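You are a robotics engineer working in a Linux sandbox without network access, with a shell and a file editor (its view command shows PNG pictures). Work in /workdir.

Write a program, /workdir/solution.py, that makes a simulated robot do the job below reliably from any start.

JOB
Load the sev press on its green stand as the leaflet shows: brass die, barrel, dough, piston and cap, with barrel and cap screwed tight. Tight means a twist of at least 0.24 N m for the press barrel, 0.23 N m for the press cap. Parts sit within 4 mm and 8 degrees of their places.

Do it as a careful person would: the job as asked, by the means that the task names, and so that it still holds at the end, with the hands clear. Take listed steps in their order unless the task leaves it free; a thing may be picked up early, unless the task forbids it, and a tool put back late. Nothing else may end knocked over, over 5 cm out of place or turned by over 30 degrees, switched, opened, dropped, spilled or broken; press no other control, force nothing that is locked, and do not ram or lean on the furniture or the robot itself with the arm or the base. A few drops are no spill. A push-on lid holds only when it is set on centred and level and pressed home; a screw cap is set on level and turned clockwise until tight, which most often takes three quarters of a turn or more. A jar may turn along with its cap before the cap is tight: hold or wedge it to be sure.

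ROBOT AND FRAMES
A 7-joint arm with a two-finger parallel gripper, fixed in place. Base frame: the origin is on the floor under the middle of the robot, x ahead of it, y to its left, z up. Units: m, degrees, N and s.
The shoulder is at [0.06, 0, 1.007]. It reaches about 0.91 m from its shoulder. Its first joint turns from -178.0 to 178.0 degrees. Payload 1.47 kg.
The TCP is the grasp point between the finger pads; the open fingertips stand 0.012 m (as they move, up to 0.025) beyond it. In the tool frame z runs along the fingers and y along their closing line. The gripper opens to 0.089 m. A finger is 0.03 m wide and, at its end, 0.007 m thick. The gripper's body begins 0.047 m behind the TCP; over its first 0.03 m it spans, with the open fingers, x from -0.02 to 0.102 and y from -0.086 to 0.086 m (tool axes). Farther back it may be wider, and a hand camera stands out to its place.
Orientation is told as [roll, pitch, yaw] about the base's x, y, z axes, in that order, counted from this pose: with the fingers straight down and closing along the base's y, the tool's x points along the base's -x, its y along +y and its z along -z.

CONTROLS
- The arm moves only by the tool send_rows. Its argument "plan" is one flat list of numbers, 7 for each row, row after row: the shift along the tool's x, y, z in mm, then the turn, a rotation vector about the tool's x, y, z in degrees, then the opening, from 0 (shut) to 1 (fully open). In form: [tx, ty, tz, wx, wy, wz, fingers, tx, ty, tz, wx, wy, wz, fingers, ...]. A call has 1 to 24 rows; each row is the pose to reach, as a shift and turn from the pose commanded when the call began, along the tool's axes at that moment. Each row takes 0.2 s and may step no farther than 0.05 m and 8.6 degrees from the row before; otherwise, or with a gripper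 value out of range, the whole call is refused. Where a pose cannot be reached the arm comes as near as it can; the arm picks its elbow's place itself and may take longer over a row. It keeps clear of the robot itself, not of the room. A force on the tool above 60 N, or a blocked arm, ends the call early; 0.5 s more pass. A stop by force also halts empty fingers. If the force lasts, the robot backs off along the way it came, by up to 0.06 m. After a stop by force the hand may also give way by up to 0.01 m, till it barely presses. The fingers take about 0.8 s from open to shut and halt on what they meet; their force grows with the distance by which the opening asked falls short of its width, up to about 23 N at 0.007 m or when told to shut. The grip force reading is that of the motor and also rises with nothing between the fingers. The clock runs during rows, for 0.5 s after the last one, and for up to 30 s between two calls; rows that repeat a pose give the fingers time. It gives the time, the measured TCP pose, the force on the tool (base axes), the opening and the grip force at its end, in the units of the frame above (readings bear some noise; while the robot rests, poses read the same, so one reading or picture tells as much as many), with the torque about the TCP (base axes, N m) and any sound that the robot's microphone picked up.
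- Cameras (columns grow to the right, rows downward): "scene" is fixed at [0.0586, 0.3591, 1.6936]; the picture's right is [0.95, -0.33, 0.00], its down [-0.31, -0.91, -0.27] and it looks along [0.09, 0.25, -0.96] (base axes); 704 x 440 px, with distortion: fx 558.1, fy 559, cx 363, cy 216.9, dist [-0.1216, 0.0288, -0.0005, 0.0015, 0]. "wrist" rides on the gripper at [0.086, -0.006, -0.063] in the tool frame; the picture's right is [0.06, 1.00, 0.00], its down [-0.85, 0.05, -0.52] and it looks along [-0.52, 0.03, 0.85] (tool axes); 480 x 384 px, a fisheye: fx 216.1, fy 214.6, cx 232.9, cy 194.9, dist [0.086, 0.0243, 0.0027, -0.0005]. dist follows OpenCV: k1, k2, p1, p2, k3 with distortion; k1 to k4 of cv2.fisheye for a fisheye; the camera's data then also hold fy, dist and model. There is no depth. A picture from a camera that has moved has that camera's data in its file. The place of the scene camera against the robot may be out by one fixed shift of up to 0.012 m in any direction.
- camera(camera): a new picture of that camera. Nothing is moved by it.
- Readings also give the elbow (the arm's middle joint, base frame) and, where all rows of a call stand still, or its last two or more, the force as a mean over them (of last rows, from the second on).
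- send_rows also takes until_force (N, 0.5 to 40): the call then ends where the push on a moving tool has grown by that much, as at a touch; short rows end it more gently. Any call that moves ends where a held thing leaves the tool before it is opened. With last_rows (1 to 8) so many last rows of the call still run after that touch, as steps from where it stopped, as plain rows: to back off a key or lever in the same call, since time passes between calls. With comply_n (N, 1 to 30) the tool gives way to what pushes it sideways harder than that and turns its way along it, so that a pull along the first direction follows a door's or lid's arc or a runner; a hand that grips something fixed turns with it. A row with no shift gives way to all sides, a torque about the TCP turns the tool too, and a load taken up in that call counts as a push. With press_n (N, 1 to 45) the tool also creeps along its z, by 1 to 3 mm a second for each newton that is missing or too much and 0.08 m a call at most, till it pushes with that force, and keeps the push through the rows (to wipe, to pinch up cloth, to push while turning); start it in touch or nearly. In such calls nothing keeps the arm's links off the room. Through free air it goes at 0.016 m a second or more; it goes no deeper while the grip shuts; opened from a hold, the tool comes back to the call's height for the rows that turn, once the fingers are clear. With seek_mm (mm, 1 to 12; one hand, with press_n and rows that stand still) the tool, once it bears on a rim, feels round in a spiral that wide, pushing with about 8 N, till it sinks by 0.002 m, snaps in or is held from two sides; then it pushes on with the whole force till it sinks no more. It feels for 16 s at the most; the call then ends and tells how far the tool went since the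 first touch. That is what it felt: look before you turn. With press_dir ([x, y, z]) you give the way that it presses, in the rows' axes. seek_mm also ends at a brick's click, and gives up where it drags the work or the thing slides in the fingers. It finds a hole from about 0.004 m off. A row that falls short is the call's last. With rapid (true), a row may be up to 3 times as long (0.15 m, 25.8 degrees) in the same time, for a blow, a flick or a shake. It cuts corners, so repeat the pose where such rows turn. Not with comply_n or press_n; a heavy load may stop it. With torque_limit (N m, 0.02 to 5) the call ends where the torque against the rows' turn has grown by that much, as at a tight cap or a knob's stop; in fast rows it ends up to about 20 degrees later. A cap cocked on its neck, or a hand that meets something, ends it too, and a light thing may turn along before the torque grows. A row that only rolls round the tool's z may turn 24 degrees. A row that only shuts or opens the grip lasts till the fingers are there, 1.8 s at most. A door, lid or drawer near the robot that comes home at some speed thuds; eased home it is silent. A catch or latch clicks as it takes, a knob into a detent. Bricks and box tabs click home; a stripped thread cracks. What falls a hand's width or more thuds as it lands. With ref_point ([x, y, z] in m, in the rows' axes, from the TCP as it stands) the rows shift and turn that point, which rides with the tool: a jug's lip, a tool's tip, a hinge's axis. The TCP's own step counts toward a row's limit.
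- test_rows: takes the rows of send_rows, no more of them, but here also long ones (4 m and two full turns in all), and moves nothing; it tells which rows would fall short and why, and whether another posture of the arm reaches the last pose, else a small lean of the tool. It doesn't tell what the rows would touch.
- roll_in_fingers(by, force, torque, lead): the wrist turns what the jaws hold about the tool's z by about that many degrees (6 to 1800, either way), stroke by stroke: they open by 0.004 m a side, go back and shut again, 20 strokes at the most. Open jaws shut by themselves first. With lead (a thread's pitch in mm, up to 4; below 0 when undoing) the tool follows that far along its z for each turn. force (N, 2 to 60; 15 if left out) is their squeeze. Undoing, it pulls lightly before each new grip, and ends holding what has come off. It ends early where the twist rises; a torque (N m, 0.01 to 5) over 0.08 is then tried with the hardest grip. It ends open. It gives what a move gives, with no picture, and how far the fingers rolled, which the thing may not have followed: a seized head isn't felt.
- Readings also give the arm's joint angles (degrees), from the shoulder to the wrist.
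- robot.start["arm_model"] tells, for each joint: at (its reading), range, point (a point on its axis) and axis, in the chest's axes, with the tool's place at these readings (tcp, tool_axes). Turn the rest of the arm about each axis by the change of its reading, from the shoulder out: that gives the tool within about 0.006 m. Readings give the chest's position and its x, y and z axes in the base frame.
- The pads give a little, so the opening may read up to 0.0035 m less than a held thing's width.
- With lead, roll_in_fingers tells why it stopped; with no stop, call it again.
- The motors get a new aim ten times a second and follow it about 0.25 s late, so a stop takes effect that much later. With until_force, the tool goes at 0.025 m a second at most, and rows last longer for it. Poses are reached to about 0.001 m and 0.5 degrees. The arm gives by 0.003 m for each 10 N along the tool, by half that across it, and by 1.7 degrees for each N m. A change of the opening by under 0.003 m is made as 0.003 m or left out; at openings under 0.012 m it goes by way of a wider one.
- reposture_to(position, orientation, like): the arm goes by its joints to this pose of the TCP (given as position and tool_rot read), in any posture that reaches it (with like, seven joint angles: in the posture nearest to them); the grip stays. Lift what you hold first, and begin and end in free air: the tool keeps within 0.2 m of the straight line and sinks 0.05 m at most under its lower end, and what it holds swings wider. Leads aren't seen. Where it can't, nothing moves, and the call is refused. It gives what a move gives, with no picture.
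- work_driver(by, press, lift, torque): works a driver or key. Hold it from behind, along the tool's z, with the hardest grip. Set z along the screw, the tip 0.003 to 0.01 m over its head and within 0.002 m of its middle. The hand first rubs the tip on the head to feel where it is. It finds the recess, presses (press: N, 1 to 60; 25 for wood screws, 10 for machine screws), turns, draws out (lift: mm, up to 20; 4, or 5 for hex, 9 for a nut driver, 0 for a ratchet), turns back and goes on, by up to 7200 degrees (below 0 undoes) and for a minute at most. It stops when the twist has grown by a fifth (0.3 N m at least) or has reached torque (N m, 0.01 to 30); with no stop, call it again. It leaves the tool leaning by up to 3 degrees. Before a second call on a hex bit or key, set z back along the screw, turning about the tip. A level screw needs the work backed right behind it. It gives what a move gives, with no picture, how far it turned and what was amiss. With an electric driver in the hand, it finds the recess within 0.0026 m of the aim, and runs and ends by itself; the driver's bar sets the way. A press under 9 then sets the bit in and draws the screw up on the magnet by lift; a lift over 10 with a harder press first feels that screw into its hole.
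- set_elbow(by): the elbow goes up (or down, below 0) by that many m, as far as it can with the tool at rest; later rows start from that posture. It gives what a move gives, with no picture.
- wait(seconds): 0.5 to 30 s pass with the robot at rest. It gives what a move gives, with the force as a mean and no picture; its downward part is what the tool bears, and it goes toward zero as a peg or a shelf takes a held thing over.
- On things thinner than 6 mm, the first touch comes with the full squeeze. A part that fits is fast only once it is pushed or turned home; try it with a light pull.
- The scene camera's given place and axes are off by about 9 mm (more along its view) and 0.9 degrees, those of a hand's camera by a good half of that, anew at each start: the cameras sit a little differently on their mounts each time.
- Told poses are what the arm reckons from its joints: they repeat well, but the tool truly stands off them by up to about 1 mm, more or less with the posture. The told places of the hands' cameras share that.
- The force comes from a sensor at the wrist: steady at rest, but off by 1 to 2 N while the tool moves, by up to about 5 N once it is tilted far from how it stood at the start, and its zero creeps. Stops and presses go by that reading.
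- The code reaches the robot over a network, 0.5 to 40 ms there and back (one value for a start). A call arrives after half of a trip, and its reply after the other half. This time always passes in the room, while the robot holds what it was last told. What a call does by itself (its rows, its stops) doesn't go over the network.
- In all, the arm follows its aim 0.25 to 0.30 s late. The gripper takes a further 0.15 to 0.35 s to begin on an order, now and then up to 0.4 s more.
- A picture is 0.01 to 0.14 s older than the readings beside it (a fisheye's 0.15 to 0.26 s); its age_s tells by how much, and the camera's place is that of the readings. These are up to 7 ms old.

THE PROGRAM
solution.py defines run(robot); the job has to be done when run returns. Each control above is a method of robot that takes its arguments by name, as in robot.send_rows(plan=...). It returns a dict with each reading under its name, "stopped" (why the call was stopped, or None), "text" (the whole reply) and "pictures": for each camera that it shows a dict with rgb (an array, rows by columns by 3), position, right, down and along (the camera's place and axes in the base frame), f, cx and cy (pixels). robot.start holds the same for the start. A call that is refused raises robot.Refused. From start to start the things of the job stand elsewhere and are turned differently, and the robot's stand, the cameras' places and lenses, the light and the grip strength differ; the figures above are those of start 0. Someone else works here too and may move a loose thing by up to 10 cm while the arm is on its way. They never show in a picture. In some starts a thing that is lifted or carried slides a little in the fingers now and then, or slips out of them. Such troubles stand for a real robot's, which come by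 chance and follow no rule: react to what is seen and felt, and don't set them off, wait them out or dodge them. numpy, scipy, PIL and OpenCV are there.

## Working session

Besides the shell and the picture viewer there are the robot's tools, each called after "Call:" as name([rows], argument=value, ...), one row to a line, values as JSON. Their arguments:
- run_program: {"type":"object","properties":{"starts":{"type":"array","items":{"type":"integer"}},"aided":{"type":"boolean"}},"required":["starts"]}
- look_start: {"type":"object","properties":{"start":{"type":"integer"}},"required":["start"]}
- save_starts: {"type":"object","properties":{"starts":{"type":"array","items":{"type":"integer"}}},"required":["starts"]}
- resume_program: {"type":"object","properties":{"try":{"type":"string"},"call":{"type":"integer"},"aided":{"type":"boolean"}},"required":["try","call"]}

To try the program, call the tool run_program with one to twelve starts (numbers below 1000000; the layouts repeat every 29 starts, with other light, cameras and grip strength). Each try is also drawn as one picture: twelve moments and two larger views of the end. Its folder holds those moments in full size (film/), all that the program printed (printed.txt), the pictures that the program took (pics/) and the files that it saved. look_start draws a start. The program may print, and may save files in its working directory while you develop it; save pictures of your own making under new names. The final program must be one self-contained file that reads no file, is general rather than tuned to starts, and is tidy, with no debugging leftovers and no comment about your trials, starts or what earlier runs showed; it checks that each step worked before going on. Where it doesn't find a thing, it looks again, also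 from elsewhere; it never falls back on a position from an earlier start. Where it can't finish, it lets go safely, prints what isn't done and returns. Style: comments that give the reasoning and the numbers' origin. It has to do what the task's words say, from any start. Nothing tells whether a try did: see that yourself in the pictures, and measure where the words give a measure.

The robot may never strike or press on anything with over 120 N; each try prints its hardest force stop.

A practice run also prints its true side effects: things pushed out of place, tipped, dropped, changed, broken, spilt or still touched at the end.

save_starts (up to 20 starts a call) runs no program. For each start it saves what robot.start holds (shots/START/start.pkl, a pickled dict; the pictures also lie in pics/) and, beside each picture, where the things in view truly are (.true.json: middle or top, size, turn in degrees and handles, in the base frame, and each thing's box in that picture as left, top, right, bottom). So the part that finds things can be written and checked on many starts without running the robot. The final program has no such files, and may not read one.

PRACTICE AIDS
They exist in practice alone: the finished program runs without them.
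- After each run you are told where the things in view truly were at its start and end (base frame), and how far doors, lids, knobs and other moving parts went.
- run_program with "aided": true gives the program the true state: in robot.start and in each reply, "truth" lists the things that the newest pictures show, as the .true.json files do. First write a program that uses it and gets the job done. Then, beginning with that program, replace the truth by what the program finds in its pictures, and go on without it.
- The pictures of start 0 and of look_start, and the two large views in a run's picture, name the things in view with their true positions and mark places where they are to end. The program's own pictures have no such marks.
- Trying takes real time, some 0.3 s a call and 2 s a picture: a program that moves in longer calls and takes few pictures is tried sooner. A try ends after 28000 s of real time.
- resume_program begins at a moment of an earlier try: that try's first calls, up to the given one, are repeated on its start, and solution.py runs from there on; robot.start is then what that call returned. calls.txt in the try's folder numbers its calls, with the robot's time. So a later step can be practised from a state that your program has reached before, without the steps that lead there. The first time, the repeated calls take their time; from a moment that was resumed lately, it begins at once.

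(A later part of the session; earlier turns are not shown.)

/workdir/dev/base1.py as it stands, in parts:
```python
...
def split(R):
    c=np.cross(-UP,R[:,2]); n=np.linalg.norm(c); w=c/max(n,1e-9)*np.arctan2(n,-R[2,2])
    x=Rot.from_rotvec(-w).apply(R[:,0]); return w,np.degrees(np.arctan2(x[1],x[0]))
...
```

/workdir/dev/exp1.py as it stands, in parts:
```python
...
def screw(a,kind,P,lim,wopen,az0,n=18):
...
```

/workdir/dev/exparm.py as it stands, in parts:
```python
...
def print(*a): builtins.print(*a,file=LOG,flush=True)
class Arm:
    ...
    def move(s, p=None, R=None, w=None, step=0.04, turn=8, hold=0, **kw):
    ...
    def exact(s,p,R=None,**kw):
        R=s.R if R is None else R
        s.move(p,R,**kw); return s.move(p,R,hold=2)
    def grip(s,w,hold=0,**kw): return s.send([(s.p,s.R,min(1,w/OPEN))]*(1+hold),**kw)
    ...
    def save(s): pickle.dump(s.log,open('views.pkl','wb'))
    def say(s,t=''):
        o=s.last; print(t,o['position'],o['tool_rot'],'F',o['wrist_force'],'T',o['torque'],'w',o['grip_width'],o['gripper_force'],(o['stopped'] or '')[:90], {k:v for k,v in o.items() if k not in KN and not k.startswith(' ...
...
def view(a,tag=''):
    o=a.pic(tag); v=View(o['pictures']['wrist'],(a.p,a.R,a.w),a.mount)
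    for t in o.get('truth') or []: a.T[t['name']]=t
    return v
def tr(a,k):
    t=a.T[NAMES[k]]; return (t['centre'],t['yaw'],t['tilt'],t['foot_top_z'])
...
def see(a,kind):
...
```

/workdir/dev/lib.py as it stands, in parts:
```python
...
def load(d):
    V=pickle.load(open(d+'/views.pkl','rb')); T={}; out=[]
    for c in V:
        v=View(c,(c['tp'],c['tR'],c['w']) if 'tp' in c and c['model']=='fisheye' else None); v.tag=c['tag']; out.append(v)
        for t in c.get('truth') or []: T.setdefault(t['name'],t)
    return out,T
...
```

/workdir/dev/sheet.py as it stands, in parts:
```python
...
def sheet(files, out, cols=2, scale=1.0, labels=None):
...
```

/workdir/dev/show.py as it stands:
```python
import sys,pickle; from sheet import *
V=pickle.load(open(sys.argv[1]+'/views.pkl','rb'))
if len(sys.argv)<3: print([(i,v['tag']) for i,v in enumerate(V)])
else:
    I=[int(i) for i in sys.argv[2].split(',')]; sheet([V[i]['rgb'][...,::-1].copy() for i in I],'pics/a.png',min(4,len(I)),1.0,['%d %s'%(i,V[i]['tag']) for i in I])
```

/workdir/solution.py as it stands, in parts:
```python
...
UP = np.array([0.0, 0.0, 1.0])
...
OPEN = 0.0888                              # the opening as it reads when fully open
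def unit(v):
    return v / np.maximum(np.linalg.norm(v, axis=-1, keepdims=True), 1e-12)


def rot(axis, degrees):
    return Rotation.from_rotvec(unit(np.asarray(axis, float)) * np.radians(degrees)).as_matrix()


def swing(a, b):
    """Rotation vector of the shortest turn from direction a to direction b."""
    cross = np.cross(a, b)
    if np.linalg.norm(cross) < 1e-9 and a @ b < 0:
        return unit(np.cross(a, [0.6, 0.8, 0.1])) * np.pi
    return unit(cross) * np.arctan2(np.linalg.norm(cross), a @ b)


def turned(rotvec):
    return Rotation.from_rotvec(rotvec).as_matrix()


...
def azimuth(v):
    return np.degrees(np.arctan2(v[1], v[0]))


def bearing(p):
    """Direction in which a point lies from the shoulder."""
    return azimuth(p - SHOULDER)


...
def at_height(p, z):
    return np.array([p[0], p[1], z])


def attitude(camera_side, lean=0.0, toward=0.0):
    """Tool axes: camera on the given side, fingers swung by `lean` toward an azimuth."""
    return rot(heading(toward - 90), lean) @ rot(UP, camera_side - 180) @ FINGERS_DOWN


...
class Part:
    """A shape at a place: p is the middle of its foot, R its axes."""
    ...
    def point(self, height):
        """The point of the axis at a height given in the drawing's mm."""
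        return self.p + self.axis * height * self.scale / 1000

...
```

View /workdir/start0/pics/000_scene.png

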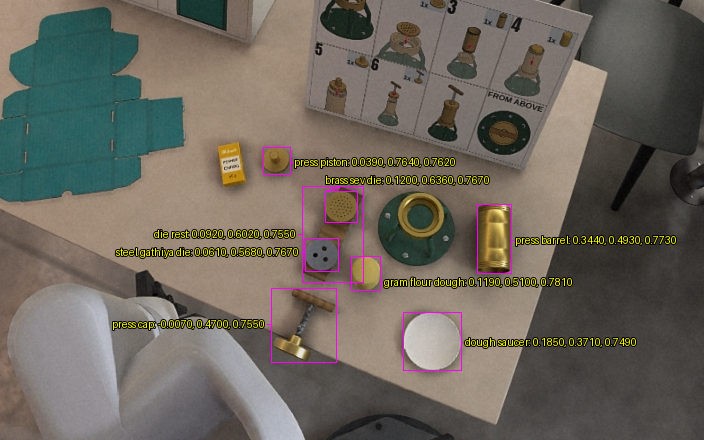

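```bash
cd /workdir && ls runs/014_start7 && cat runs/014_start7/log.txt | cut -c1-220 | tail -70; grep -n "" runs/014_start7/calls.txt | sed -n '1,5p;$p' | cut -c1-200; cat dev/sheet.py
```

```text
calls.txt
film
film.png
log.txt
pics
printed.txt
solution.py
views.pkl
gr [0.2163, 0.5307, 0.9147] [0.0, -0.1, 13.4] F [0.1, -1.4, 0.5] T [0.14, 0.08, -0.01] w 0.0539 20.2  
stroke [0.2155, 0.5305, 0.9144] [-0.2, -0.4, -128.5] F [0.1, -0.4, -0.1] T [0.0, -0.06, -0.35] w 0.0545 19.4 stopped in row 16: the torque grew by the amount asked; the commanded pose is now the meas 
([0.215, 0.53, 0.873], -178.0, 0, [0.82, 0.925])
more [0.215, 0.5298, 0.9144] [-0.1, -0.3, -128.8] F [-1.1, -2.0, 1.3] T [0.01, -0.07, -0.17] w 0.0545 19.5 stopped in row 3: the torque grew by the amount asked; the commanded pose is now the measu 
([0.215, 0.53, 0.873], -178.0, 0, [0.82, 0.925])
more [0.2154, 0.5305, 0.9144] [-0.1, -0.4, -130.0] F [-0.1, 0.8, 0.5] T [0.05, 0.0, -0.38] w 0.0545 19.6 stopped in row 3: the torque grew by the amount asked; the commanded pose is now the measu 
([0.215, 0.53, 0.873], -178.0, 0, [0.82, 0.925])
saw dough [0.1983 0.6645 0.777 ] [ 0. -0.  1.] ([0.198, 0.664, 0.777], -33.0, 0, [0.743, 0.812])
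ask 0.0455 [0.1977, 0.6637, 0.8175] [0.2, -0.1, -11.6] F [0.0, 0.3, 0.0] T [-0.03, 0.02, 0.0] w 0.0461 0.0  
ask 0.0445 [0.1977, 0.6637, 0.8176] [0.2, -0.1, -11.6] F [0.0, 0.4, 0.0] T [-0.01, -0.01, 0.0] w 0.0452 0.1  
ask 0.0435 [0.1977, 0.6638, 0.8176] [0.2, -0.1, -11.6] F [-0.2, 0.4, -0.1] T [-0.03, -0.04, 0.01] w 0.0444 0.4  
ask 0.0425 [0.1977, 0.6638, 0.8178] [0.2, -0.1, -11.6] F [-0.2, 0.3, 0.2] T [-0.02, -0.02, -0.01] w 0.0429 0.9  
ask 0.0415 [0.1976, 0.6638, 0.8179] [0.2, -0.1, -11.6] F [-0.5, 0.2, 0.2] T [0.0, -0.04, -0.01] w 0.0423 1.6  
STOP stopped in row 6: the held thing left the tool; th
SHORT [0.198 0.664 1.025] [0.1989 0.6635 1.0029] [74.9, 59.3, 17.2, 20.9, -15.0, 100.4, -87.0]
SHORT [0.198 0.664 1.025] [0.1986 0.6633 1.0047] [74.8, 58.7, 17.1, 21.8, -14.9, 100.1, -86.9]
held [0.1986, 0.6633, 1.0047] [0.2, 0.0, -11.9] F [-0.4, -0.1, -1.1] T [0.01, -0.05, 0.0] w 0.0423 0.4  {'out of reach, approached as far as the arm can': 'row 1 (row 1: the arm is stretched; short by 0.019 m and 0.0 deg
([0.199, 0.664, 0.959], -37.0, 1, [0.924, 0.994])
([0.217, 0.531, 0.964], -37.0, 0, [0.929, 0.998])
STOP stopped in row 23: the force on the tool changed b
down [0.2159, 0.5305, 0.9493] [0.0, 0.0, -11.4] F [-0.4, -0.6, 0.5] T [0.04, -0.05, 0.01] w 0.0415 0.1 stopped in row 23: the force on the tool changed by as much as was asked; the commanded po 
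([0.215, 0.532, 0.855], -38.0, 0, [0.82, 0.89])
rel [0.2158, 0.5293, 0.9491] [0.0, 0.0, -11.4] F [-0.5, -0.2, 0.0] T [0.04, -0.06, 0.0] w 0.0568 0.0  
([0.215, 0.532, 0.855], -38.0, 0, [0.82, 0.89])
saw piston [0.3159 0.6099 0.759 ] [ 0. -0.  1.] ([0.316, 0.61, 0.759], -177.0, 0, [0.743, 0.775])
grip [0.316, 0.6088, 0.7829] [-0.2, -0.2, -162.8] F [-0.4, -0.6, 0.2] T [0.11, -0.03, -0.01] w 0.0165 19.7  
held [0.3157, 0.61, 0.9954] [0.2, 0.1, -162.8] F [0.0, -0.2, -2.3] T [0.02, 0.01, 0.01] w 0.0165 19.8  
([0.316, 0.61, 0.972], -177.0, 0, [0.955, 0.988])
([0.216, 0.531, 0.951], -177.0, 1, [0.935, 0.968])
STOP stopped in row 23: the force on the tool changed b
down [0.2157, 0.5312, 0.9296] [0.3, 0.0, -162.9] F [-0.5, -0.4, -1.9] T [0.05, -0.05, 0.02] w 0.0165 20.0 stopped in row 23: the force on the tool changed by as much as was asked; the commanded po 
([0.216, 0.531, 0.906], -177.0, 0, [0.89, 0.922])
rel [0.2157, 0.531, 0.9298] [0.3, 0.0, -162.9] F [-0.8, -2.4, 0.3] T [0.08, -0.05, 0.02] w 0.0183 0.1  
([0.216, 0.531, 0.906], -177.0, 0, [0.89, 0.922])
saw cap [0.1169 0.4185 0.7618] [ 0.23   -0.9319 -0.2805] ([0.117, 0.418, 0.762], 14.0, 106, [0.718, 0.806])
SHORT [0.119 0.408 0.775] [0.1205 0.4075 0.8026] [175.4, -44.0, -95.6, 162.5, 38.8, -31.4, -81.0]
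SHORT [0.119 0.408 0.775] [0.1208 0.4072 0.8014] [175.6, -45.7, -95.4, 162.1, 40.8, -32.5, -83.6]
at [0.1208, 0.4072, 0.8014] [0.0, 39.9, -76.4] F [0.7, -0.7, 0.4] T [0.04, 0.08, 0.05] w 0.0348 0.1  {'out of reach, approached as far as the arm can': 'row 1 (row 1: joint 1 at its end (1 is at the shoulder); short by 0
grip [0.1209, 0.4072, 0.8014] [0.0, 39.9, -76.4] F [0.9, -0.8, 0.6] T [0.03, 0.09, 0.06] w 0.0 16.0  
held [0.1194, 0.4081, 1.0546] [-0.3, 39.6, -76.1] F [0.7, -0.7, 0.3] T [0.05, 0.09, 0.04] w 0.0 16.4  
([0.117, 0.418, 0.762], 14.0, 106, [0.718, 0.806])
above [0.2238, 0.5187, 0.9903] [0.2, -66.2, 123.4] F [1.0, -0.7, 0.3] T [0.0, 0.05, 0.04] w 0.0 16.4  
([0.117, 0.418, 0.762], 14.0, 106, [0.718, 0.806]) [72.0, 4.7, -18.7, 126.4, 84.3, 61.1, 55.2] [0.2244 0.5177 0.9818]
touch [0.2243, 0.5176, 0.9665] [0.3, -66.2, 123.3] F [1.3, -0.7, 0.3] T [0.0, 0.06, 0.09] w 0.0 16.6  
([0.117, 0.418, 0.762], 14.0, 106, [0.718, 0.806])
([0.117, 0.418, 0.762], 14.0, 106, [0.718, 0.806])
STOP stopped in row 6: the force on the tool passed its
SHORT [0.216 0.531 0.811] [0.2154 0.5304 0.9499] [82.3, 16.8, -9.8, 98.6, 3.1, 64.9, -122.4]
STOP stopped in row 3: the force on the tool passed its
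SHORT [0.216 0.531 0.811] [0.2125 0.5364 0.9498] [80.7, 17.6, -7.4, 97.4, 2.0, 65.0, -121.2]
gr [0.2153, 0.536, 0.9476] [0.6, -0.7, 14.0] F [-0.1, -0.4, 0.6] T [0.04, -0.01, 0.0] w 0.0 15.7  {'stops so far': '2, the hardest at 100 N'}
stroke [0.2157, 0.5358, 0.9473] [0.5, -0.8, -166.5] F [-0.2, -0.3, -0.1] T [0.05, -0.04, 0.0] w 0.0 15.7  {'stops so far': '2, the hardest at 100 N'}
([0.117, 0.418, 0.762], 14.0, 106, [0.718, 0.806])
STOP stopped in row 3: the force on the tool passed its
SHORT [0.216 0.531 0.851] [0.2143 0.5442 0.9256] [99.2, 22.1, -29.4, 98.4, 12.5, 61.8, 51.4]
STOP stopped in row 16: the force on the tool passed it
SHORT [0.214 0.544 0.926] [0.2047 0.5303 0.9322] [84.9, 18.0, -11.7, 99.9, 4.4, 63.7, -54.7]
STOP stopped in row 6: the force on the tool passed its
SHORT [0.216 0.531 0.811] [0.2123 0.5303 0.9157] [79.1, 17.7, -6.1, 103.3, 3.1, 58.3, -82.2]
STOP stopped in row 4: the force on the tool passed its
SHORT [0.216 0.531 0.811] [0.2146 0.53   0.9151] [75.9, 16.2, -2.6, 106.0, 1.6, 54.8, -95.7]
gr [0.2146, 0.5297, 0.9171] [3.5, 0.0, -11.8] F [-0.5, -1.8, 3.1] T [0.01, -0.05, 0.01] w 0.0304 10.9 stopped in row 2: the held thing left the tool; the commanded pose is now the measured one {'stops so far': '6, the ha
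stroke [0.2146, 0.5298, 0.9184] [3.6, -0.1, -25.2] F [0.4, -0.7, 2.1] T [0.03, -0.08, -0.01] w 0.0304 10.9 stopped in row 3: the held thing left the tool; the commanded pose is now the measured one {'stops so far': '6, t
([0.117, 0.418, 0.762], 14.0, 106, [0.718, 0.806])
more [0.2138, 0.5304, 0.9185] [3.5, 0.1, -61.3] F [-0.8, -0.4, 2.7] T [0.04, -0.1, 0.0] w 0.0304 10.8  {'stops so far': '6, the hardest at 112 N'}
([0.117, 0.418, 0.762], 14.0, 106, [0.718, 0.806])
more [0.2137, 0.5302, 0.9184] [3.6, -0.2, -97.5] F [0.0, 0.3, 2.1] T [0.06, -0.06, 0.0] w 0.0304 11.8  {'stops so far': '6, the hardest at 112 N'}
([0.117, 0.418, 0.762], 14.0, 106, [0.718, 0.806])
1:1 2.9 s send_rows
2:2 2.9 s camera
3:3 6.5 s send_rows
4:4 6.5 s camera
5:5 10.1 s send_rows
240:240 397.4 s send_rows
import cv2, numpy as np, sys, os
def sheet(files, out, cols=2, scale=1.0, labels=None):
    ims=[]
    for i,f in enumerate(files):
        im=cv2.imread(f) if isinstance(f,str) else f
        im=cv2.resize(im,None,fx=scale,fy=scale,interpolation=cv2.INTER_CUBIC if scale>1 else cv2.INTER_AREA)
        lab=labels[i] if labels else (f if isinstance(f,str) else '')
        cv2.putText(im,str(lab),(3,14),0,0.45,(0,255,255),1)
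        ims.append(im)
    h=max(i.shape[0] for i in ims); w=max(i.shape[1] for i in ims)
    rows=(len(ims)+cols-1)//cols
    S=np.zeros((rows*h,cols*w,3),np.uint8)
    for i,im in enumerate(ims):
        S[(i//cols)*h:(i//cols)*h+im.shape[0],(i%cols)*w:(i%cols)*w+im.shape[1]]=im
    cv2.imwrite(out,S)
if __name__=='__main__':
    sheet(sys.argv[4:],sys.argv[1],int(sys.argv[2]),float(sys.argv[3]))
```

```bash
cd /workdir && for r in 007 008 009 010 011 012 013; do echo $r; python dev/show.py runs/${r}_start7 | cut -c1-600; done; grep -n "" runs/014_start7/calls.txt | sed -n '150,215p' | awk '{printf "%s %s %s | ", $1,$2,$4}'
```

```text
007
[(0, 'over'), (1, 'ring'), (2, 'ring'), (3, 'ring'), (4, 'ring'), (5, 'lean'), (6, 'die'), (7, 'die'), (8, 'pre'), (9, 'held'), (10, 'above'), (11, 'touch'), (12, 'in'), (13, 'barrel'), (14, 'barrel'), (15, 'side'), (16, 'end'), (17, 'end'), (18, 'side'), (19, 'end'), (20, 'end'), (21, 'pre'), (22, 'grip'), (23, 'held'), (24, 'above'), (25, 'touch'), (26, 'rel'), (27, 'top'), (28, 'g'), (29, 'roll'), (30, 'top')]
008
[(0, 'over'), (1, 'ring'), (2, 'ring'), (3, 'ring'), (4, 'ring'), (5, 'lean'), (6, 'die'), (7, 'die'), (8, 'pre'), (9, 'held'), (10, 'above'), (11, 'touch'), (12, 'in'), (13, 'barrel'), (14, 'barrel'), (15, 'side'), (16, 'end'), (17, 'end'), (18, 'side'), (19, 'end'), (20, 'end'), (21, 'pre'), (22, 'grip'), (23, 'held'), (24, 'above'), (25, 'touch'), (26, 'rel'), (27, 'top'), (28, 'g'), (29, 'roll'), (30, 'roll'), (31, 'roll'), (32, 'top')]
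009
010
011
012
[(0, 'a'), (1, 'b'), (2, 'c')]
013
[(0, 'a'), (1, 'b'), (2, 'c')]
150:150 247.7 send_rows | 151:151 249.5 send_rows | 152:152 250.7 send_rows | 153:153 252.5 send_rows | 154:154 253.7 send_rows | 155:155 255.5 send_rows | 156:156 256.4 send_rows | 157:157 258.2 send_rows | 158:158 259.9 send_rows | 159:159 260.7 send_rows | 160:160 260.8 camera | 161:161 263.2 send_rows | 162:162 264.4 send_rows | 163:163 264.4 camera | 164:164 269.6 send_rows | 165:165 269.7 camera | 166:166 272.3 send_rows | 167:167 273.7 send_rows | 168:168 273.7 camera | 169:169 274.5 send_rows | 170:170 279.7 send_rows | 171:171 281.2 send_rows | 172:172 281.3 camera | 173:173 285.3 send_rows | 174:174 285.3 camera | 175:175 289.1 send_rows | 176:176 290.3 send_rows | 177:177 292.1 send_rows | 178:178 293.3 send_rows | 179:179 294.9 send_rows | 180:180 296.8 send_rows | 181:181 298.0 send_rows | 182:182 298.0 camera | 183:183 299.4 send_rows | 184:184 300.6 send_rows | 185:185 300.6 camera | 186:186 305.9 send_rows | 187:187 305.9 camera | 188:188 307.3 send_rows | 189:189 308.7 send_rows | 190:190 308.7 camera | 191:191 309.5 send_rows | 192:192 311.2 send_rows | 193:193 312.8 send_rows | 194:194 312.9 camera | 195:195 316.9 send_rows | 196:196 316.9 camera | 197:197 319.2 send_rows | 198:198 320.6 send_rows | 199:199 321.8 send_rows | 200:200 321.9 camera | 201:201 323.1 send_rows | 202:202 323.9 send_rows | 203:203 325.5 send_rows | 204:204 325.5 camera | 205:205 327.6 send_rows | 206:206 328.8 send_rows | 207:207 328.8 camera | 208:208 334.2 send_rows | 209:209 335.0 send_rows | 210:210 336.0 send_rows | 211:211 337.1 send_rows | 212:212 337.2 camera | 213:213 342.6 send_rows | 214:214 342.6 camera | 215:215 344.4 send_rows | Traceback (most recent call last):
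  File "/workdir/dev/show.py", line 2, in <module>
    V=pickle.load(open(sys.argv[1]+'/views.pkl','rb'))
                  ~~~~^^^^^^^^^^^^^^^^^^^^^^^^^^^^^^^
FileNotFoundError: [Errno 2] No such file or directory: 'runs/009_start7/views.pkl'
Traceback (most recent call last):
  File "/workdir/dev/show.py", line 2, in <module>
    V=pickle.load(open(sys.argv[1]+'/views.pkl','rb'))
                  ~~~~^^^^^^^^^^^^^^^^^^^^^^^^^^^^^^^
FileNotFoundError: [Errno 2] No such file or directory: 'runs/010_start7/views.pkl'
Traceback (most recent call last):
  File "/workdir/dev/show.py", line 2, in <module>
    V=pickle.load(open(sys.argv[1]+'/views.pkl','rb'))
                  ~~~~^^^^^^^^^^^^^^^^^^^^^^^^^^^^^^^
FileNotFoundError: [Errno 2] No such file or directory: 'runs/011_start7/views.pkl'
```

```bash
cd /workdir && cat > dev/t5.py <<'E'
import pickle,sys
from sheet import *
V=pickle.load(open('runs/008_start7/views.pkl','rb'))
I=[15,16,17,18,19,20]
sheet([V[i]['rgb'][40:340,50:430,::-1].copy() for i in I],'pics/a.png',3,1.6,['%d %s'%(i,V[i]['tag']) for i in I])
E
python dev/t5.py
```

```text
(no output)
```

View /workdir/pics/a.png

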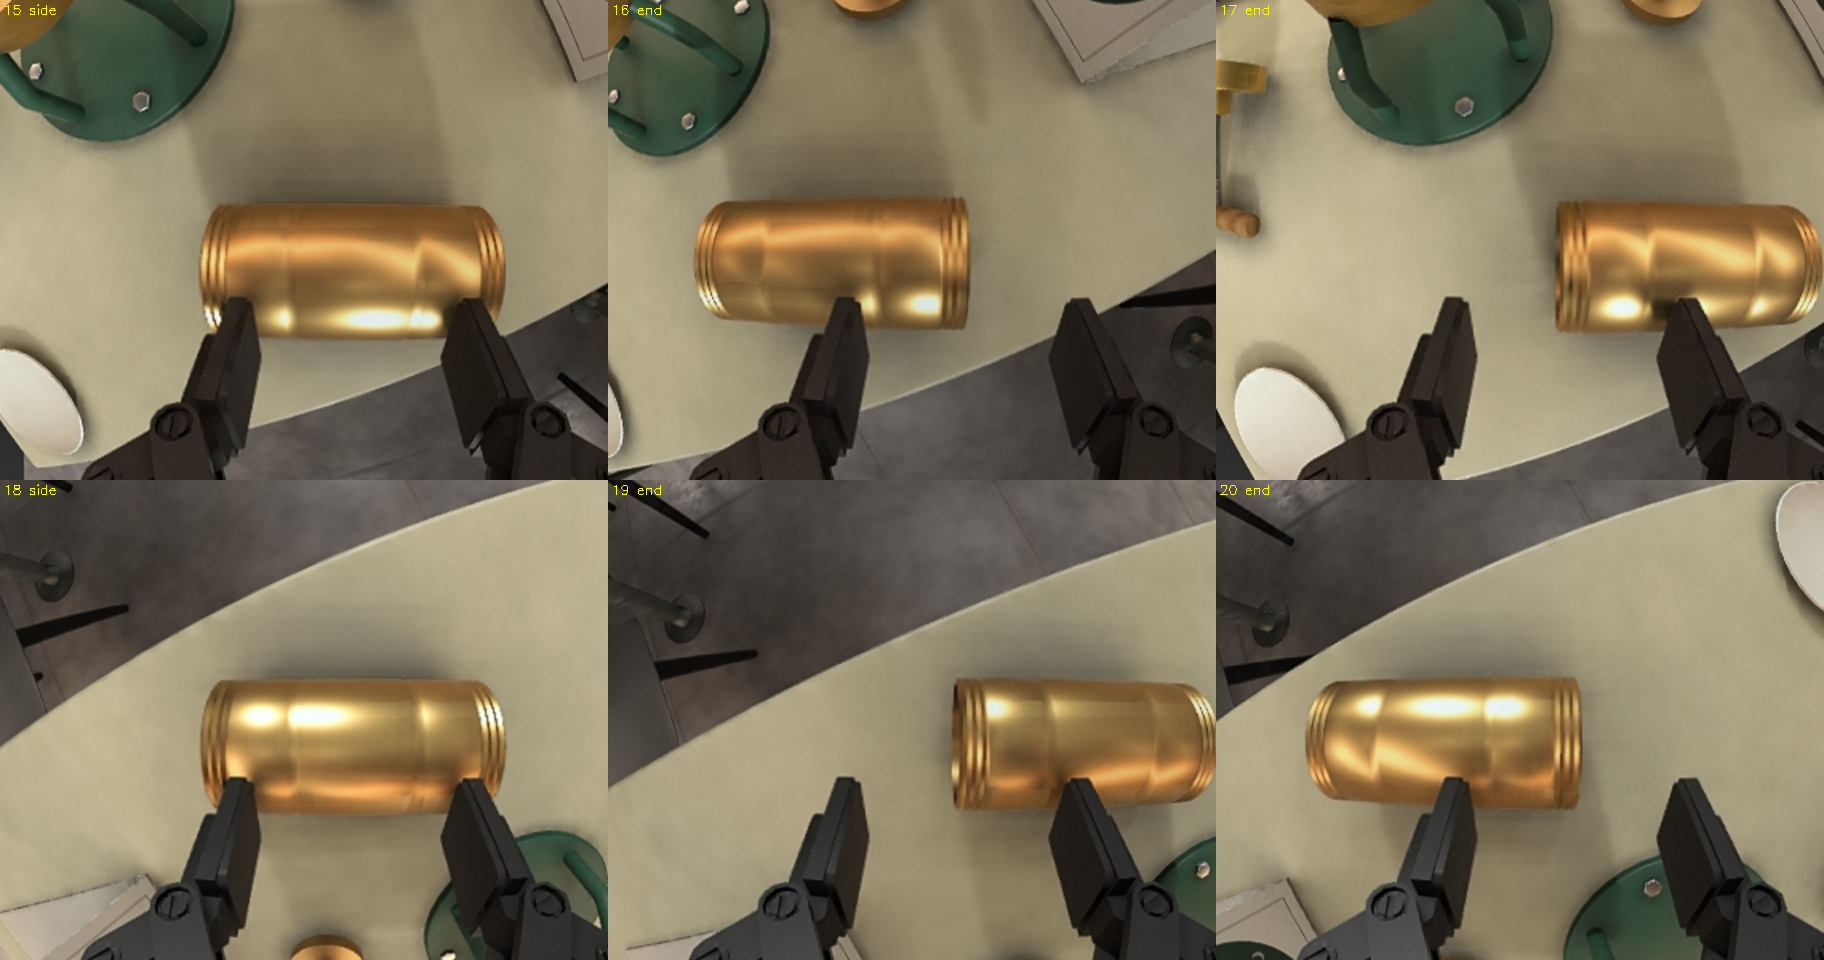

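```bash
cd /workdir && python -c "
import pickle,json
s=pickle.load(open('shots/7/start.pkl','rb'))
print([k for k in s]); m=s['arm_model']; print(type(m), m)
print(s['joint angles'],s['elbow'],s['chest position'],s['position'],s['tool_rot'])
for t in s.get('truth',[]): print(t)
print(json.load(open([f for f in __import__('glob').glob('shots/7/pics/*scene.true.json')][0])))
import glob
for d in sorted(glob.glob('shots/*'),key=lambda d:int(d.split('/')[1]))[:12]:
    s=pickle.load(open(d+'/start.pkl','rb')); print(d,s['joint angles'],s['chest position'],s['position'],s['tool_rot'])
"
```

```text
['stopped', 'text', 't', 'position', 'tool_rot', 'wrist_force', 'torque', 'grip_width', 'gripper_force', 'joint angles', 'elbow', 'chest position', 'chest axes', 'pictures', 'arm_model']
<class 'dict'> {'at': [49.56, -24.05, 0.72, 128.44, 0.31, 75.58, -129.84], 'range': [[-175.0, 175.0], [-116.0, 118.0], [-175.0, 175.0], [-3.0, 181.0], [-175.0, 175.0], [-95.0, 178.0], [-175.0, 175.0]], 'point': [[0.06, 0.0, 0.0], [0.06, 0.0, 0.0], [-0.0174, -0.0909, 0.2676], [0.0132, -0.054, 0.289], [0.2378, 0.2158, 0.2789], [0.2378, 0.2158, 0.2789], [0.2865, 0.2741, 0.1819]], 'axis': [[0.0, 0.0, 1.0], [-0.7611, 0.6486, 0.0], [-0.2643, -0.3101, 0.9132], [-0.7685, 0.6398, -0.0051], [0.6207, 0.7436, -0.2486], [-0.7677, 0.6408, 0.0001], [0.0002, 0.0003, -1.0]], 'slides': [False, False, False, False, False, False, False], 'tcp': [0.2865, 0.2742, 0.0321], 'tool_axes': [[-1.0, 0.0002, -0.0002], [0.0002, 1.0, 0.0003], [0.0002, 0.0003, -1.0]]}
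[49.6, -24.0, 0.7, 128.4, 0.3, 75.6, -129.8] [0.0129, -0.0541, 1.296] [0.0001, -0.0001, 1.0069] [0.2866, 0.2741, 1.0391] [0.0, 0.0, 0.0]
{'time_s': 0.0, 'things': [{'name': 'brass sev die', 'centre': [0.057, 0.551, 0.764], 'size': [0.053, 0.053, 0.004], 'yaw': -140.0, 'tilt': 0, 'foot_top_z': [0.762, 0.766], 'box': [284, 235, 311, 262]}, {'name': 'gram flour dough', 'centre': [0.198, 0.664, 0.777], 'size': [0.045, 0.044, 0.069], 'yaw': -33.0, 'tilt': 0, 'foot_top_z': [0.743, 0.812], 'box': [291, 145, 316, 178]}, {'name': 'press piston', 'centre': [0.316, 0.61, 0.759], 'size': [0.047, 0.047, 0.033], 'yaw': -177.0, 'tilt': 0, 'foot_top_z': [0.743, 0.775], 'box': [350, 136, 373, 156]}, {'name': 'press barrel', 'centre': [0.375, 0.47, 0.77], 'size': [0.055, 0.055, 0.105], 'yaw': 26.0, 'tilt': 90, 'foot_top_z': [0.743, 0.797], 'box': [414, 132, 450, 189]}, {'name': 'press cap', 'centre': [0.117, 0.418, 0.762], 'size': [0.073, 0.063, 0.101], 'yaw': 14.0, 'tilt': 106, 'foot_top_z': [0.718, 0.806], 'box': [338, 242, 400, 299]}, {'name': 'dough saucer', 'centre': [0.229, 0.273, 0.747], 'size': [0.092, 0.088, 0.008], 'yaw': 56.0, 'tilt': 0, 'foot_top_z': [0.743, 0.751], 'box': [440, 254, 488, 300]}]}
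shots/0 [111.6, 1.0, 0.6, 101.3, -0.1, 77.7, -67.8] [-0.0, 0.0, 1.0072] [-0.123, 0.4492, 1.055] [0.0, -0.1, 0.0]
shots/1 [74.3, -6.6, 0.6, 107.5, 0.1, 79.0, -105.1] [0.0002, 0.0001, 1.0071] [0.1756, 0.4303, 1.0682] [0.0, 0.0, 0.0]
shots/2 [94.4, -30.2, -73.3, 111.0, -29.4, 79.9, -150.8] [0.0001, 0.0, 1.007] [0.5105, 0.0435, 1.0279] [-0.1, -0.1, 0.0]
shots/3 [76.7, 6.6, 0.5, 83.1, 0.1, 90.3, -102.8] [-0.0001, -0.0001, 1.0069] [0.1714, 0.4915, 1.1254] [0.1, 0.1, 0.0]
shots/4 [-36.4, -12.5, -2.5, 112.0, -0.5, 80.5, 141.3] [0.0001, 0.0, 1.0069] [0.3814, -0.2622, 1.0773] [0.0, 0.0, 0.0]
shots/5 [-36.3, -16.7, 8.5, 108.9, 2.5, 87.8, 151.7] [0.0001, 0.0003, 1.0069] [0.4091, -0.1691, 1.1185] [0.1, 0.2, 0.1]
shots/6 [70.7, -35.0, -40.7, 120.9, -21.8, 87.4, -143.6] [0.0, 0.0001, 1.007] [0.4024, 0.0891, 1.0787] [0.1, 0.1, 0.2]
shots/7 [49.6, -24.0, 0.7, 128.4, 0.3, 75.6, -129.8] [0.0001, -0.0001, 1.0069] [0.2866, 0.2741, 1.0391] [0.0, 0.0, 0.0]
shots/8 [80.2, 2.2, 0.6, 103.3, -0.1, 74.5, -99.4] [0.0001, 0.0001, 1.0069] [0.1392, 0.4842, 1.0341] [0.0, -0.1, 0.2]
shots/9 [46.5, -13.2, -10.2, 116.7, -2.4, 76.3, -142.9] [-0.0001, -0.0, 1.007] [0.3978, 0.2368, 1.0514] [0.0, 0.0, 0.1]
shots/10 [86.2, -12.7, 0.7, 105.6, 0.1, 87.1, -93.2] [0.0001, 0.0, 1.0068] [0.0812, 0.4082, 1.1173] [0.0, 0.0, 0.0]
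shots/11 [55.0, -18.4, -37.1, 122.1, -11.5, 73.2, -157.2] [0.0, -0.0001, 1.0069] [0.454, 0.0896, 1.0246] [0.0, 0.0, 0.0]
```

```bash
cd /workdir && cat > dev/t5.py <<'E'
import pickle,sys
from sheet import *
ims=[];L=[]
for k in (0,1,2,5,6,11,12,13,14,15,21,25):
    V=pickle.load(open('runs/005_start%d/views.pkl'%k,'rb'))
    ims.append(V[2]['rgb'][...,::-1].copy()); L.append(k)
    if k==0:
        for v in V[1:12]: print(v['tag'],v['tp'],np.round(v['position'],3),np.round(v['along'],2))
sheet(ims,'pics/a.png',4,1.0,L)
E
python dev/t5.py
```

```text
over [0.3163 0.4454 1.0552] [0.326 0.495 1.148] [-0.01 -0.12 -0.99]
over [0.1723 0.4882 1.055 ] [0.182 0.538 1.147] [-0.01 -0.12 -0.99]
over [0.0291 0.5309 1.0541] [0.039 0.581 1.147] [-0.01 -0.12 -0.99]
ring [0.2241 0.5565 0.906 ] [0.262 0.481 0.969] [-0.23  0.47 -0.85]
ring [0.2244 0.5563 0.9056] [0.308 0.545 0.968] [-0.52  0.07 -0.85]
ring [0.2237 0.5563 0.9047] [0.28  0.62  0.967] [-0.35 -0.39 -0.85]
ring [0.224  0.5557 0.9052] [0.202 0.637 0.968] [ 0.13 -0.51 -0.85]
ring [0.2248 0.5555 0.9046] [0.145 0.584 0.968] [ 0.49 -0.18 -0.85]
ring [0.224  0.5569 0.9055] [0.156 0.506 0.968] [ 0.42  0.31 -0.85]
lean [0.2482 0.5377 0.8951] [0.208 0.561 0.99 ] [ 0.07 -0.02 -1.  ]
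lean [0.1937 0.554  0.8953] [0.239 0.562 0.99 ] [-0.07 -0.03 -1.  ]
```

View /workdir/pics/a.png

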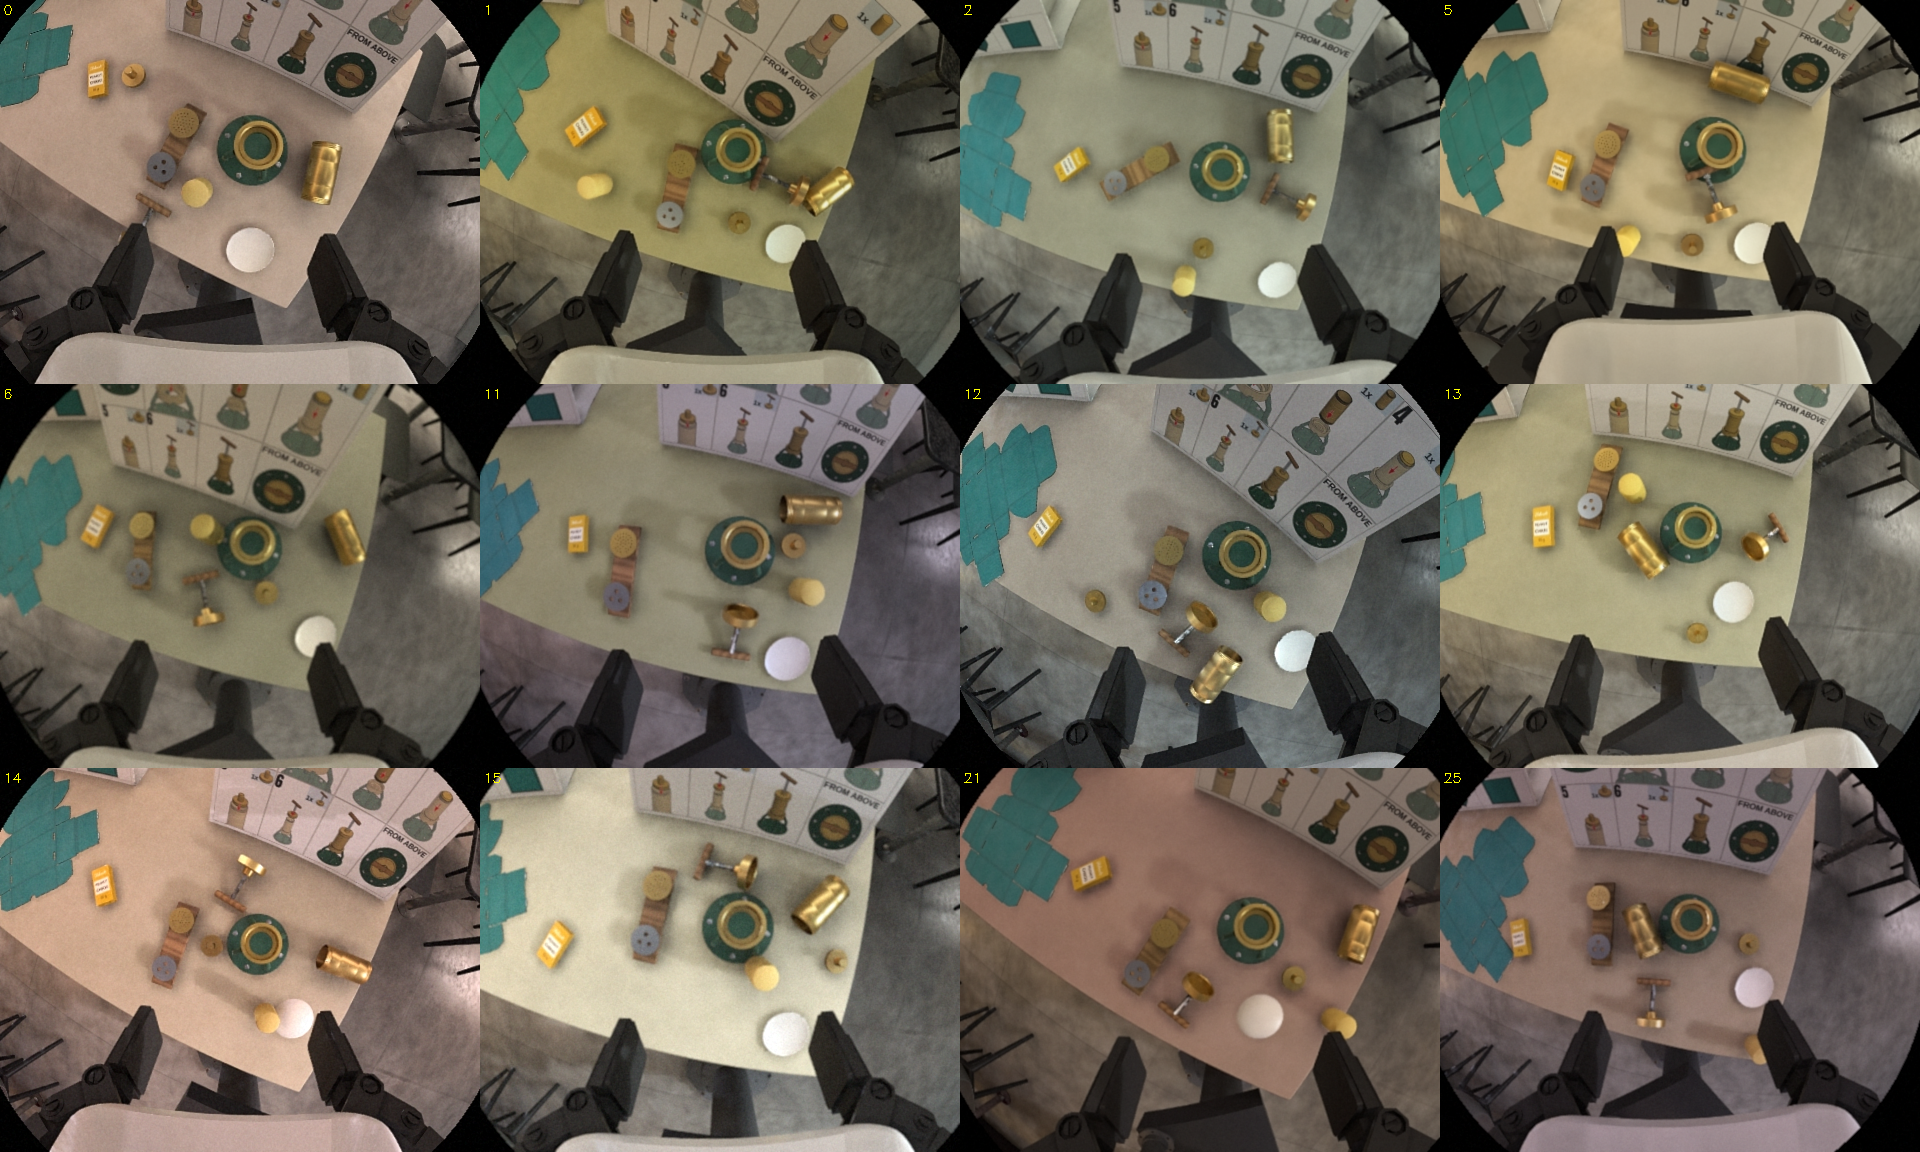

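```bash
cd /workdir && python -c "
import json,glob
def T(k):
    d={}
    for f in glob.glob('shots/%d/pics/*.true.json'%k):
        for t in json.load(open(f))['things']: d[t['name']]=t
    return d
for a,b in ((0,29),(1,30),(5,34),(7,36)):
    A,B=T(a),T(b)
    for n in A:
        if n in B: print(a,n[:16],A[n]['centre'],A[n]['yaw'],A[n]['tilt'],'|',B[n]['centre'],B[n]['yaw'],B[n]['tilt'])
"; sed -n 1,12p runs/005_start5/printed.txt | cut -c1-300; python - <<'E'
import pickle
V=pickle.load(open('/workdir/runs/005_start5/views.pkl','rb'))
T={}
for v in V:
    for t in v.get('truth') or []: T[t['name']]=t
for t in T.values(): print({k:t[k] for k in t if k!='box'})
E
```

```text
0 brass sev die [0.12, 0.636, 0.767] 32.0 0 | [0.12, 0.636, 0.767] 32.0 0
0 gram flour dough [0.119, 0.51, 0.781] -71.0 0 | [0.119, 0.51, 0.781] -71.0 0
0 press piston [0.039, 0.764, 0.762] 93.0 0 | [0.039, 0.764, 0.762] 93.0 0
0 press barrel [0.344, 0.493, 0.773] -114.0 90 | [0.344, 0.493, 0.773] -114.0 90
0 press cap [-0.007, 0.47, 0.755] 137.0 93 | [-0.008, 0.472, 0.755] 135.0 93
0 dough saucer [0.185, 0.371, 0.749] 72.0 0 | [0.185, 0.371, 0.749] 72.0 0
1 brass sev die [0.337, 0.567, 0.769] -140.0 0 | [0.337, 0.567, 0.769] -140.0 0
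1 gram flour dough [0.175, 0.622, 0.78] 167.0 0 | [0.175, 0.622, 0.78] 167.0 0
1 press piston [0.37, 0.411, 0.762] -169.0 0 | [0.37, 0.411, 0.762] -169.0 0
1 press barrel [0.552, 0.378, 0.773] 6.0 90 | [0.552, 0.378, 0.773] 6.0 90
1 press cap [0.476, 0.444, 0.768] -142.0 102 | [0.475, 0.447, 0.768] -143.0 102
5 brass sev die [0.571, 0.237, 0.762] -38.0 0 | [0.571, 0.237, 0.762] -38.0 0
5 gram flour dough [0.386, 0.187, 0.777] 81.0 0 | [0.386, 0.187, 0.777] 81.0 0
5 press piston [0.378, 0.056, 0.758] 108.0 0 | [0.378, 0.056, 0.758] 108.0 0
5 press barrel [0.711, -0.005, 0.769] -11.0 90 | [0.711, -0.005, 0.769] -11.0 90
5 press cap [0.492, 0.028, 0.764] 116.0 102 | [0.491, 0.027, 0.764] 116.0 102
7 brass sev die [0.057, 0.551, 0.764] -140.0 0 | [0.057, 0.551, 0.764] -140.0 0
7 gram flour dough [0.198, 0.664, 0.777] -33.0 0 | [0.198, 0.664, 0.777] -33.0 0
7 press piston [0.316, 0.61, 0.759] -177.0 0 | [0.316, 0.61, 0.759] -177.0 0
7 press barrel [0.375, 0.47, 0.77] 26.0 90 | [0.375, 0.47, 0.77] 26.0 90
7 press cap [0.117, 0.418, 0.762] 14.0 106 | [0.117, 0.417, 0.762] 14.0 106
7 dough saucer [0.229, 0.273, 0.747] 56.0 0 | [0.229, 0.272, 0.747] 56.0 0
{'stopped': None, 'text': 'would fall short: row 3 (row 3: joint 7 at its end (1 is at the shoulder); short by 0.017 m and 18.0 degrees; another posture of the arm reaches the last pose)', 'would fall short': 'row 3 (row 3: joint 7 at its end (1 is at the shoulder); short by 0.017 m and 18.0 degrees
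{'name': 'brass sev die', 'centre': [0.571, 0.237, 0.762], 'size': [0.055, 0.055, 0.004], 'yaw': -38.0, 'tilt': 0, 'foot_top_z': [0.76, 0.764]}
{'name': 'gram flour dough', 'centre': [0.386, 0.187, 0.777], 'size': [0.046, 0.045, 0.071], 'yaw': 81.0, 'tilt': 0, 'foot_top_z': [0.741, 0.812]}
{'name': 'press piston', 'centre': [0.378, 0.056, 0.758], 'size': [0.048, 0.048, 0.033], 'yaw': 108.0, 'tilt': 0, 'foot_top_z': [0.741, 0.775]}
{'name': 'press barrel', 'centre': [0.711, -0.005, 0.769], 'size': [0.056, 0.056, 0.107], 'yaw': -11.0, 'tilt': 90, 'foot_top_z': [0.73, 0.807]}
{'name': 'press cap', 'centre': [0.492, 0.028, 0.764], 'size': [0.075, 0.064, 0.103], 'yaw': 116.0, 'tilt': 102, 'foot_top_z': [0.722, 0.807]}
{'name': 'dough saucer', 'centre': [0.389, -0.078, 0.746], 'size': [0.094, 0.09, 0.009], 'yaw': -10.0, 'tilt': 0, 'foot_top_z': [0.741, 0.75]}
{'name': 'leaflet', 'centre': [0.832, 0.008, 0.874], 'size': [0.42, 0.193, 0.265], 'yaw': -101.0, 'tilt': 0, 'foot_top_z': [0.741, 1.007]}
{'name': 'die rest', 'centre': [0.528, 0.249, 0.751], 'size': [0.045, 0.174, 0.019], 'yaw': -108.0, 'tilt': 0, 'foot_top_z': [0.741, 0.76]}
{'name': 'steel gathiya die', 'centre': [0.483, 0.264, 0.762], 'size': [0.055, 0.055, 0.004], 'yaw': -18.0, 'tilt': 0, 'foot_top_z': [0.76, 0.764]}
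{'name': 'peanut chikki bar', 'centre': [0.514, 0.347, 0.75], 'size': [0.041, 0.078, 0.018], 'yaw': -107.0, 'tilt': 0, 'foot_top_z': [0.741, 0.759]}
{'name': 'teal mailer right lid wing', 'centre': [0.596, 0.477, 0.743], 'handles': [[0.581, 0.456, 0.743]], 'moves': 'turns', 'axis': [-0.49, 0.87, 0.0], 'pivot': [0.615, 0.49, 0.743], 'now': 0.0, 'shut_open': [90.0, 0.0]}
{'name': 'teal mailer tuck flap', 'centre': [0.728, 0.457, 0.743], 'handles': [[0.738, 0.44, 0.743]], 'moves': 'turns', 'axis': [-0.87, -0.49, 0.0], 'pivot': [0.714, 0.482, 0.743], 'now': -0.0, 'shut_open': [90.0, 0.0]}
{'name': 'teal mailer right back ear', 'centre': [0.544, 0.549, 0.743], 'handles': [[0.525, 0.543, 0.743]], 'moves': 'turns', 'axis': [-0.49, 0.87, 0.0], 'pivot': [0.567, 0.559, 0.743], 'now': 0.0, 'shut_open': [90.0, 0.0]}
{'name': 'teal mailer lid', 'centre': [0.687, 0.529, 0.743], 'moves': 'turns', 'axis': [-0.87, -0.49, 0.0], 'pivot': [0.66, 0.577, 0.743], 'now': -0.0, 'shut_open': [90.0, 0.0]}
{'name': 'teal mailer right inner wall', 'centre': [0.432, 0.585, 0.743], 'handles': [[0.412, 0.574, 0.743]], 'moves': 'turns', 'axis': [-0.49, 0.87, 0.0], 'pivot': [0.459, 0.601, 0.743], 'now': 0.0, 'shut_open': [90.0, 0.0]}
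{'name': 'teal mailer right wall top', 'centre': [0.462, 0.602, 0.743], 'moves': 'turns', 'axis': [-0.49, 0.87, 0.0], 'pivot': [0.465, 0.604, 0.743], 'now': 0.0, 'shut_open': [90.0, 0.0]}
```

```bash
cd /workdir && cat > dev/run1.py <<'E'
def run(robot):
    a=Arm(robot); a.mount=np.array([-0.0046,0.0017,0.0047,0.0048,-0.0039,-0.0049]); a.T={}; a.st=st=Part('stand',[0.2158,0.5307,0.7428],np.eye(3),1.048); b=bearing(st.p)
    try:
        a.move(a.p+0.05*UP,w=OPEN,hold=2); view(a); a.T.setdefault('press cap',{'centre':[0.117,0.418,0.762]})
        top=st.point(173.5); d=see(a,'cap'); up=d.axis
        az=azimuth(up); R=attitude(az); G=d.point(48)-R[:,2]*0.015
        a.move(G+0.25*UP,R,w=0.035); a.exact(G+0.06*UP,R); view(a,'pre'); a.exact(G,R,until_force=6); a.say('at'); a.grip(0,hold=1); a.say('grip'); view(a,'grip'); print(tr(a,'cap'))
        a.exact(G+0.28*UP,R); view(a,'held'); a.say('held'); print(tr(a,'cap'))
        if a.w<0.004: return
        foot=R.T@(d.p-G); R2=turned(swing(up,UP))@R; R2=rot(UP,b+70-azimuth(R2[:,2]))@R2; P=top-R2@foot
        a.move(P+0.05*UP,R2); a.exact(P+0.010*UP,R2); view(a,'above'); a.say('above'); print(tr(a,'cap'),a.last['joint angles'],P)
        a.move(P-0.015*UP,R2,step=0.001,until_force=4); a.say('touch'); view(a,'touch'); print(tr(a,'cap'))
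        a.grip(0.035,hold=2); a.move(a.p-unit(R2[:,2]*[1,1,0])*0.08,hold=2); view(a,'rel'); print(tr(a,'cap'))
        a.move(a.p+0.12*UP); az=tr(a,'cap')[1]; az=b-30+(az-b+30)%180; a.move(top+0.16*UP,attitude(az),hold=2); view(a,'top'); print(a.last['joint angles'])
        if tr(a,'cap')[3][1]<1.0: return
        screw(a,'cap',at_height(top,tr(a,'cap')[3][1]+0.002),0.15,0.035,az)
        a.move(a.p+0.06*UP)
    finally: a.save()
E
cat src/*.py dev/exparm.py dev/exp1.py dev/run1.py > solution.py
```

```text
(no output)
```

Call:
resume_program(try="runs/014_start7", call=190, aided=true)

```text
start 7: the program ran to its end; ended at 442 s after 77 calls; force stops 0; side effects: none; picture: runs/015_start7/film.png
truly, at the start (base frame, m): brass sev die middle [0.057, 0.551, 0.764], turned -140.0 degrees; gram flour dough middle [0.198, 0.664, 0.777], turned -33.0 degrees; press piston middle [0.316, 0.61, 0.759], turned -177.0 degrees; press barrel middle [0.375, 0.47, 0.77], turned 26.0 degrees; press cap middle [0.117, 0.418, 0.762], turned 14.0 degrees; dough saucer middle [0.229, 0.273, 0.747], turned 56.0 degrees
truly, at the end (base frame, m): press barrel middle [0.215, 0.53, 0.873], turned 178.0 degrees; press cap middle [0.215, 0.53, 0.963], turned 97.0 degrees; die rest middle [0.02, 0.539, 0.752], turned -67.0 degrees; leaflet middle [0.342, 0.811, 0.875], turned -40.0 degrees; steel gathiya die middle [-0.02, 0.522, 0.764], turned 23.0 degrees; dough saucer middle [0.229, 0.273, 0.747], turned 56.0 degrees; peanut chikki bar middle [-0.027, 0.717, 0.752], turned -36.0 degrees
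truly, parts that move: teal mailer right front ear turns from 90 (shut) to 0 (open) degrees: -0 at the start, -0 to -0 on the way, -0 at the end; teal mailer right inner wall turns from 90 (shut) to 0 (open) degrees: 0 at the start, 0 to 0 on the way, 0 at the end; teal mailer right wall top turns from 90 (shut) to 0 (open) degrees: 0 at the start, 0 to 0 on the way, 0 at the end; teal mailer right outer wall turns from 90 (shut) to 0 (open) degrees: -0 at the start, -0 to -0 on the way, -0 at the end
```

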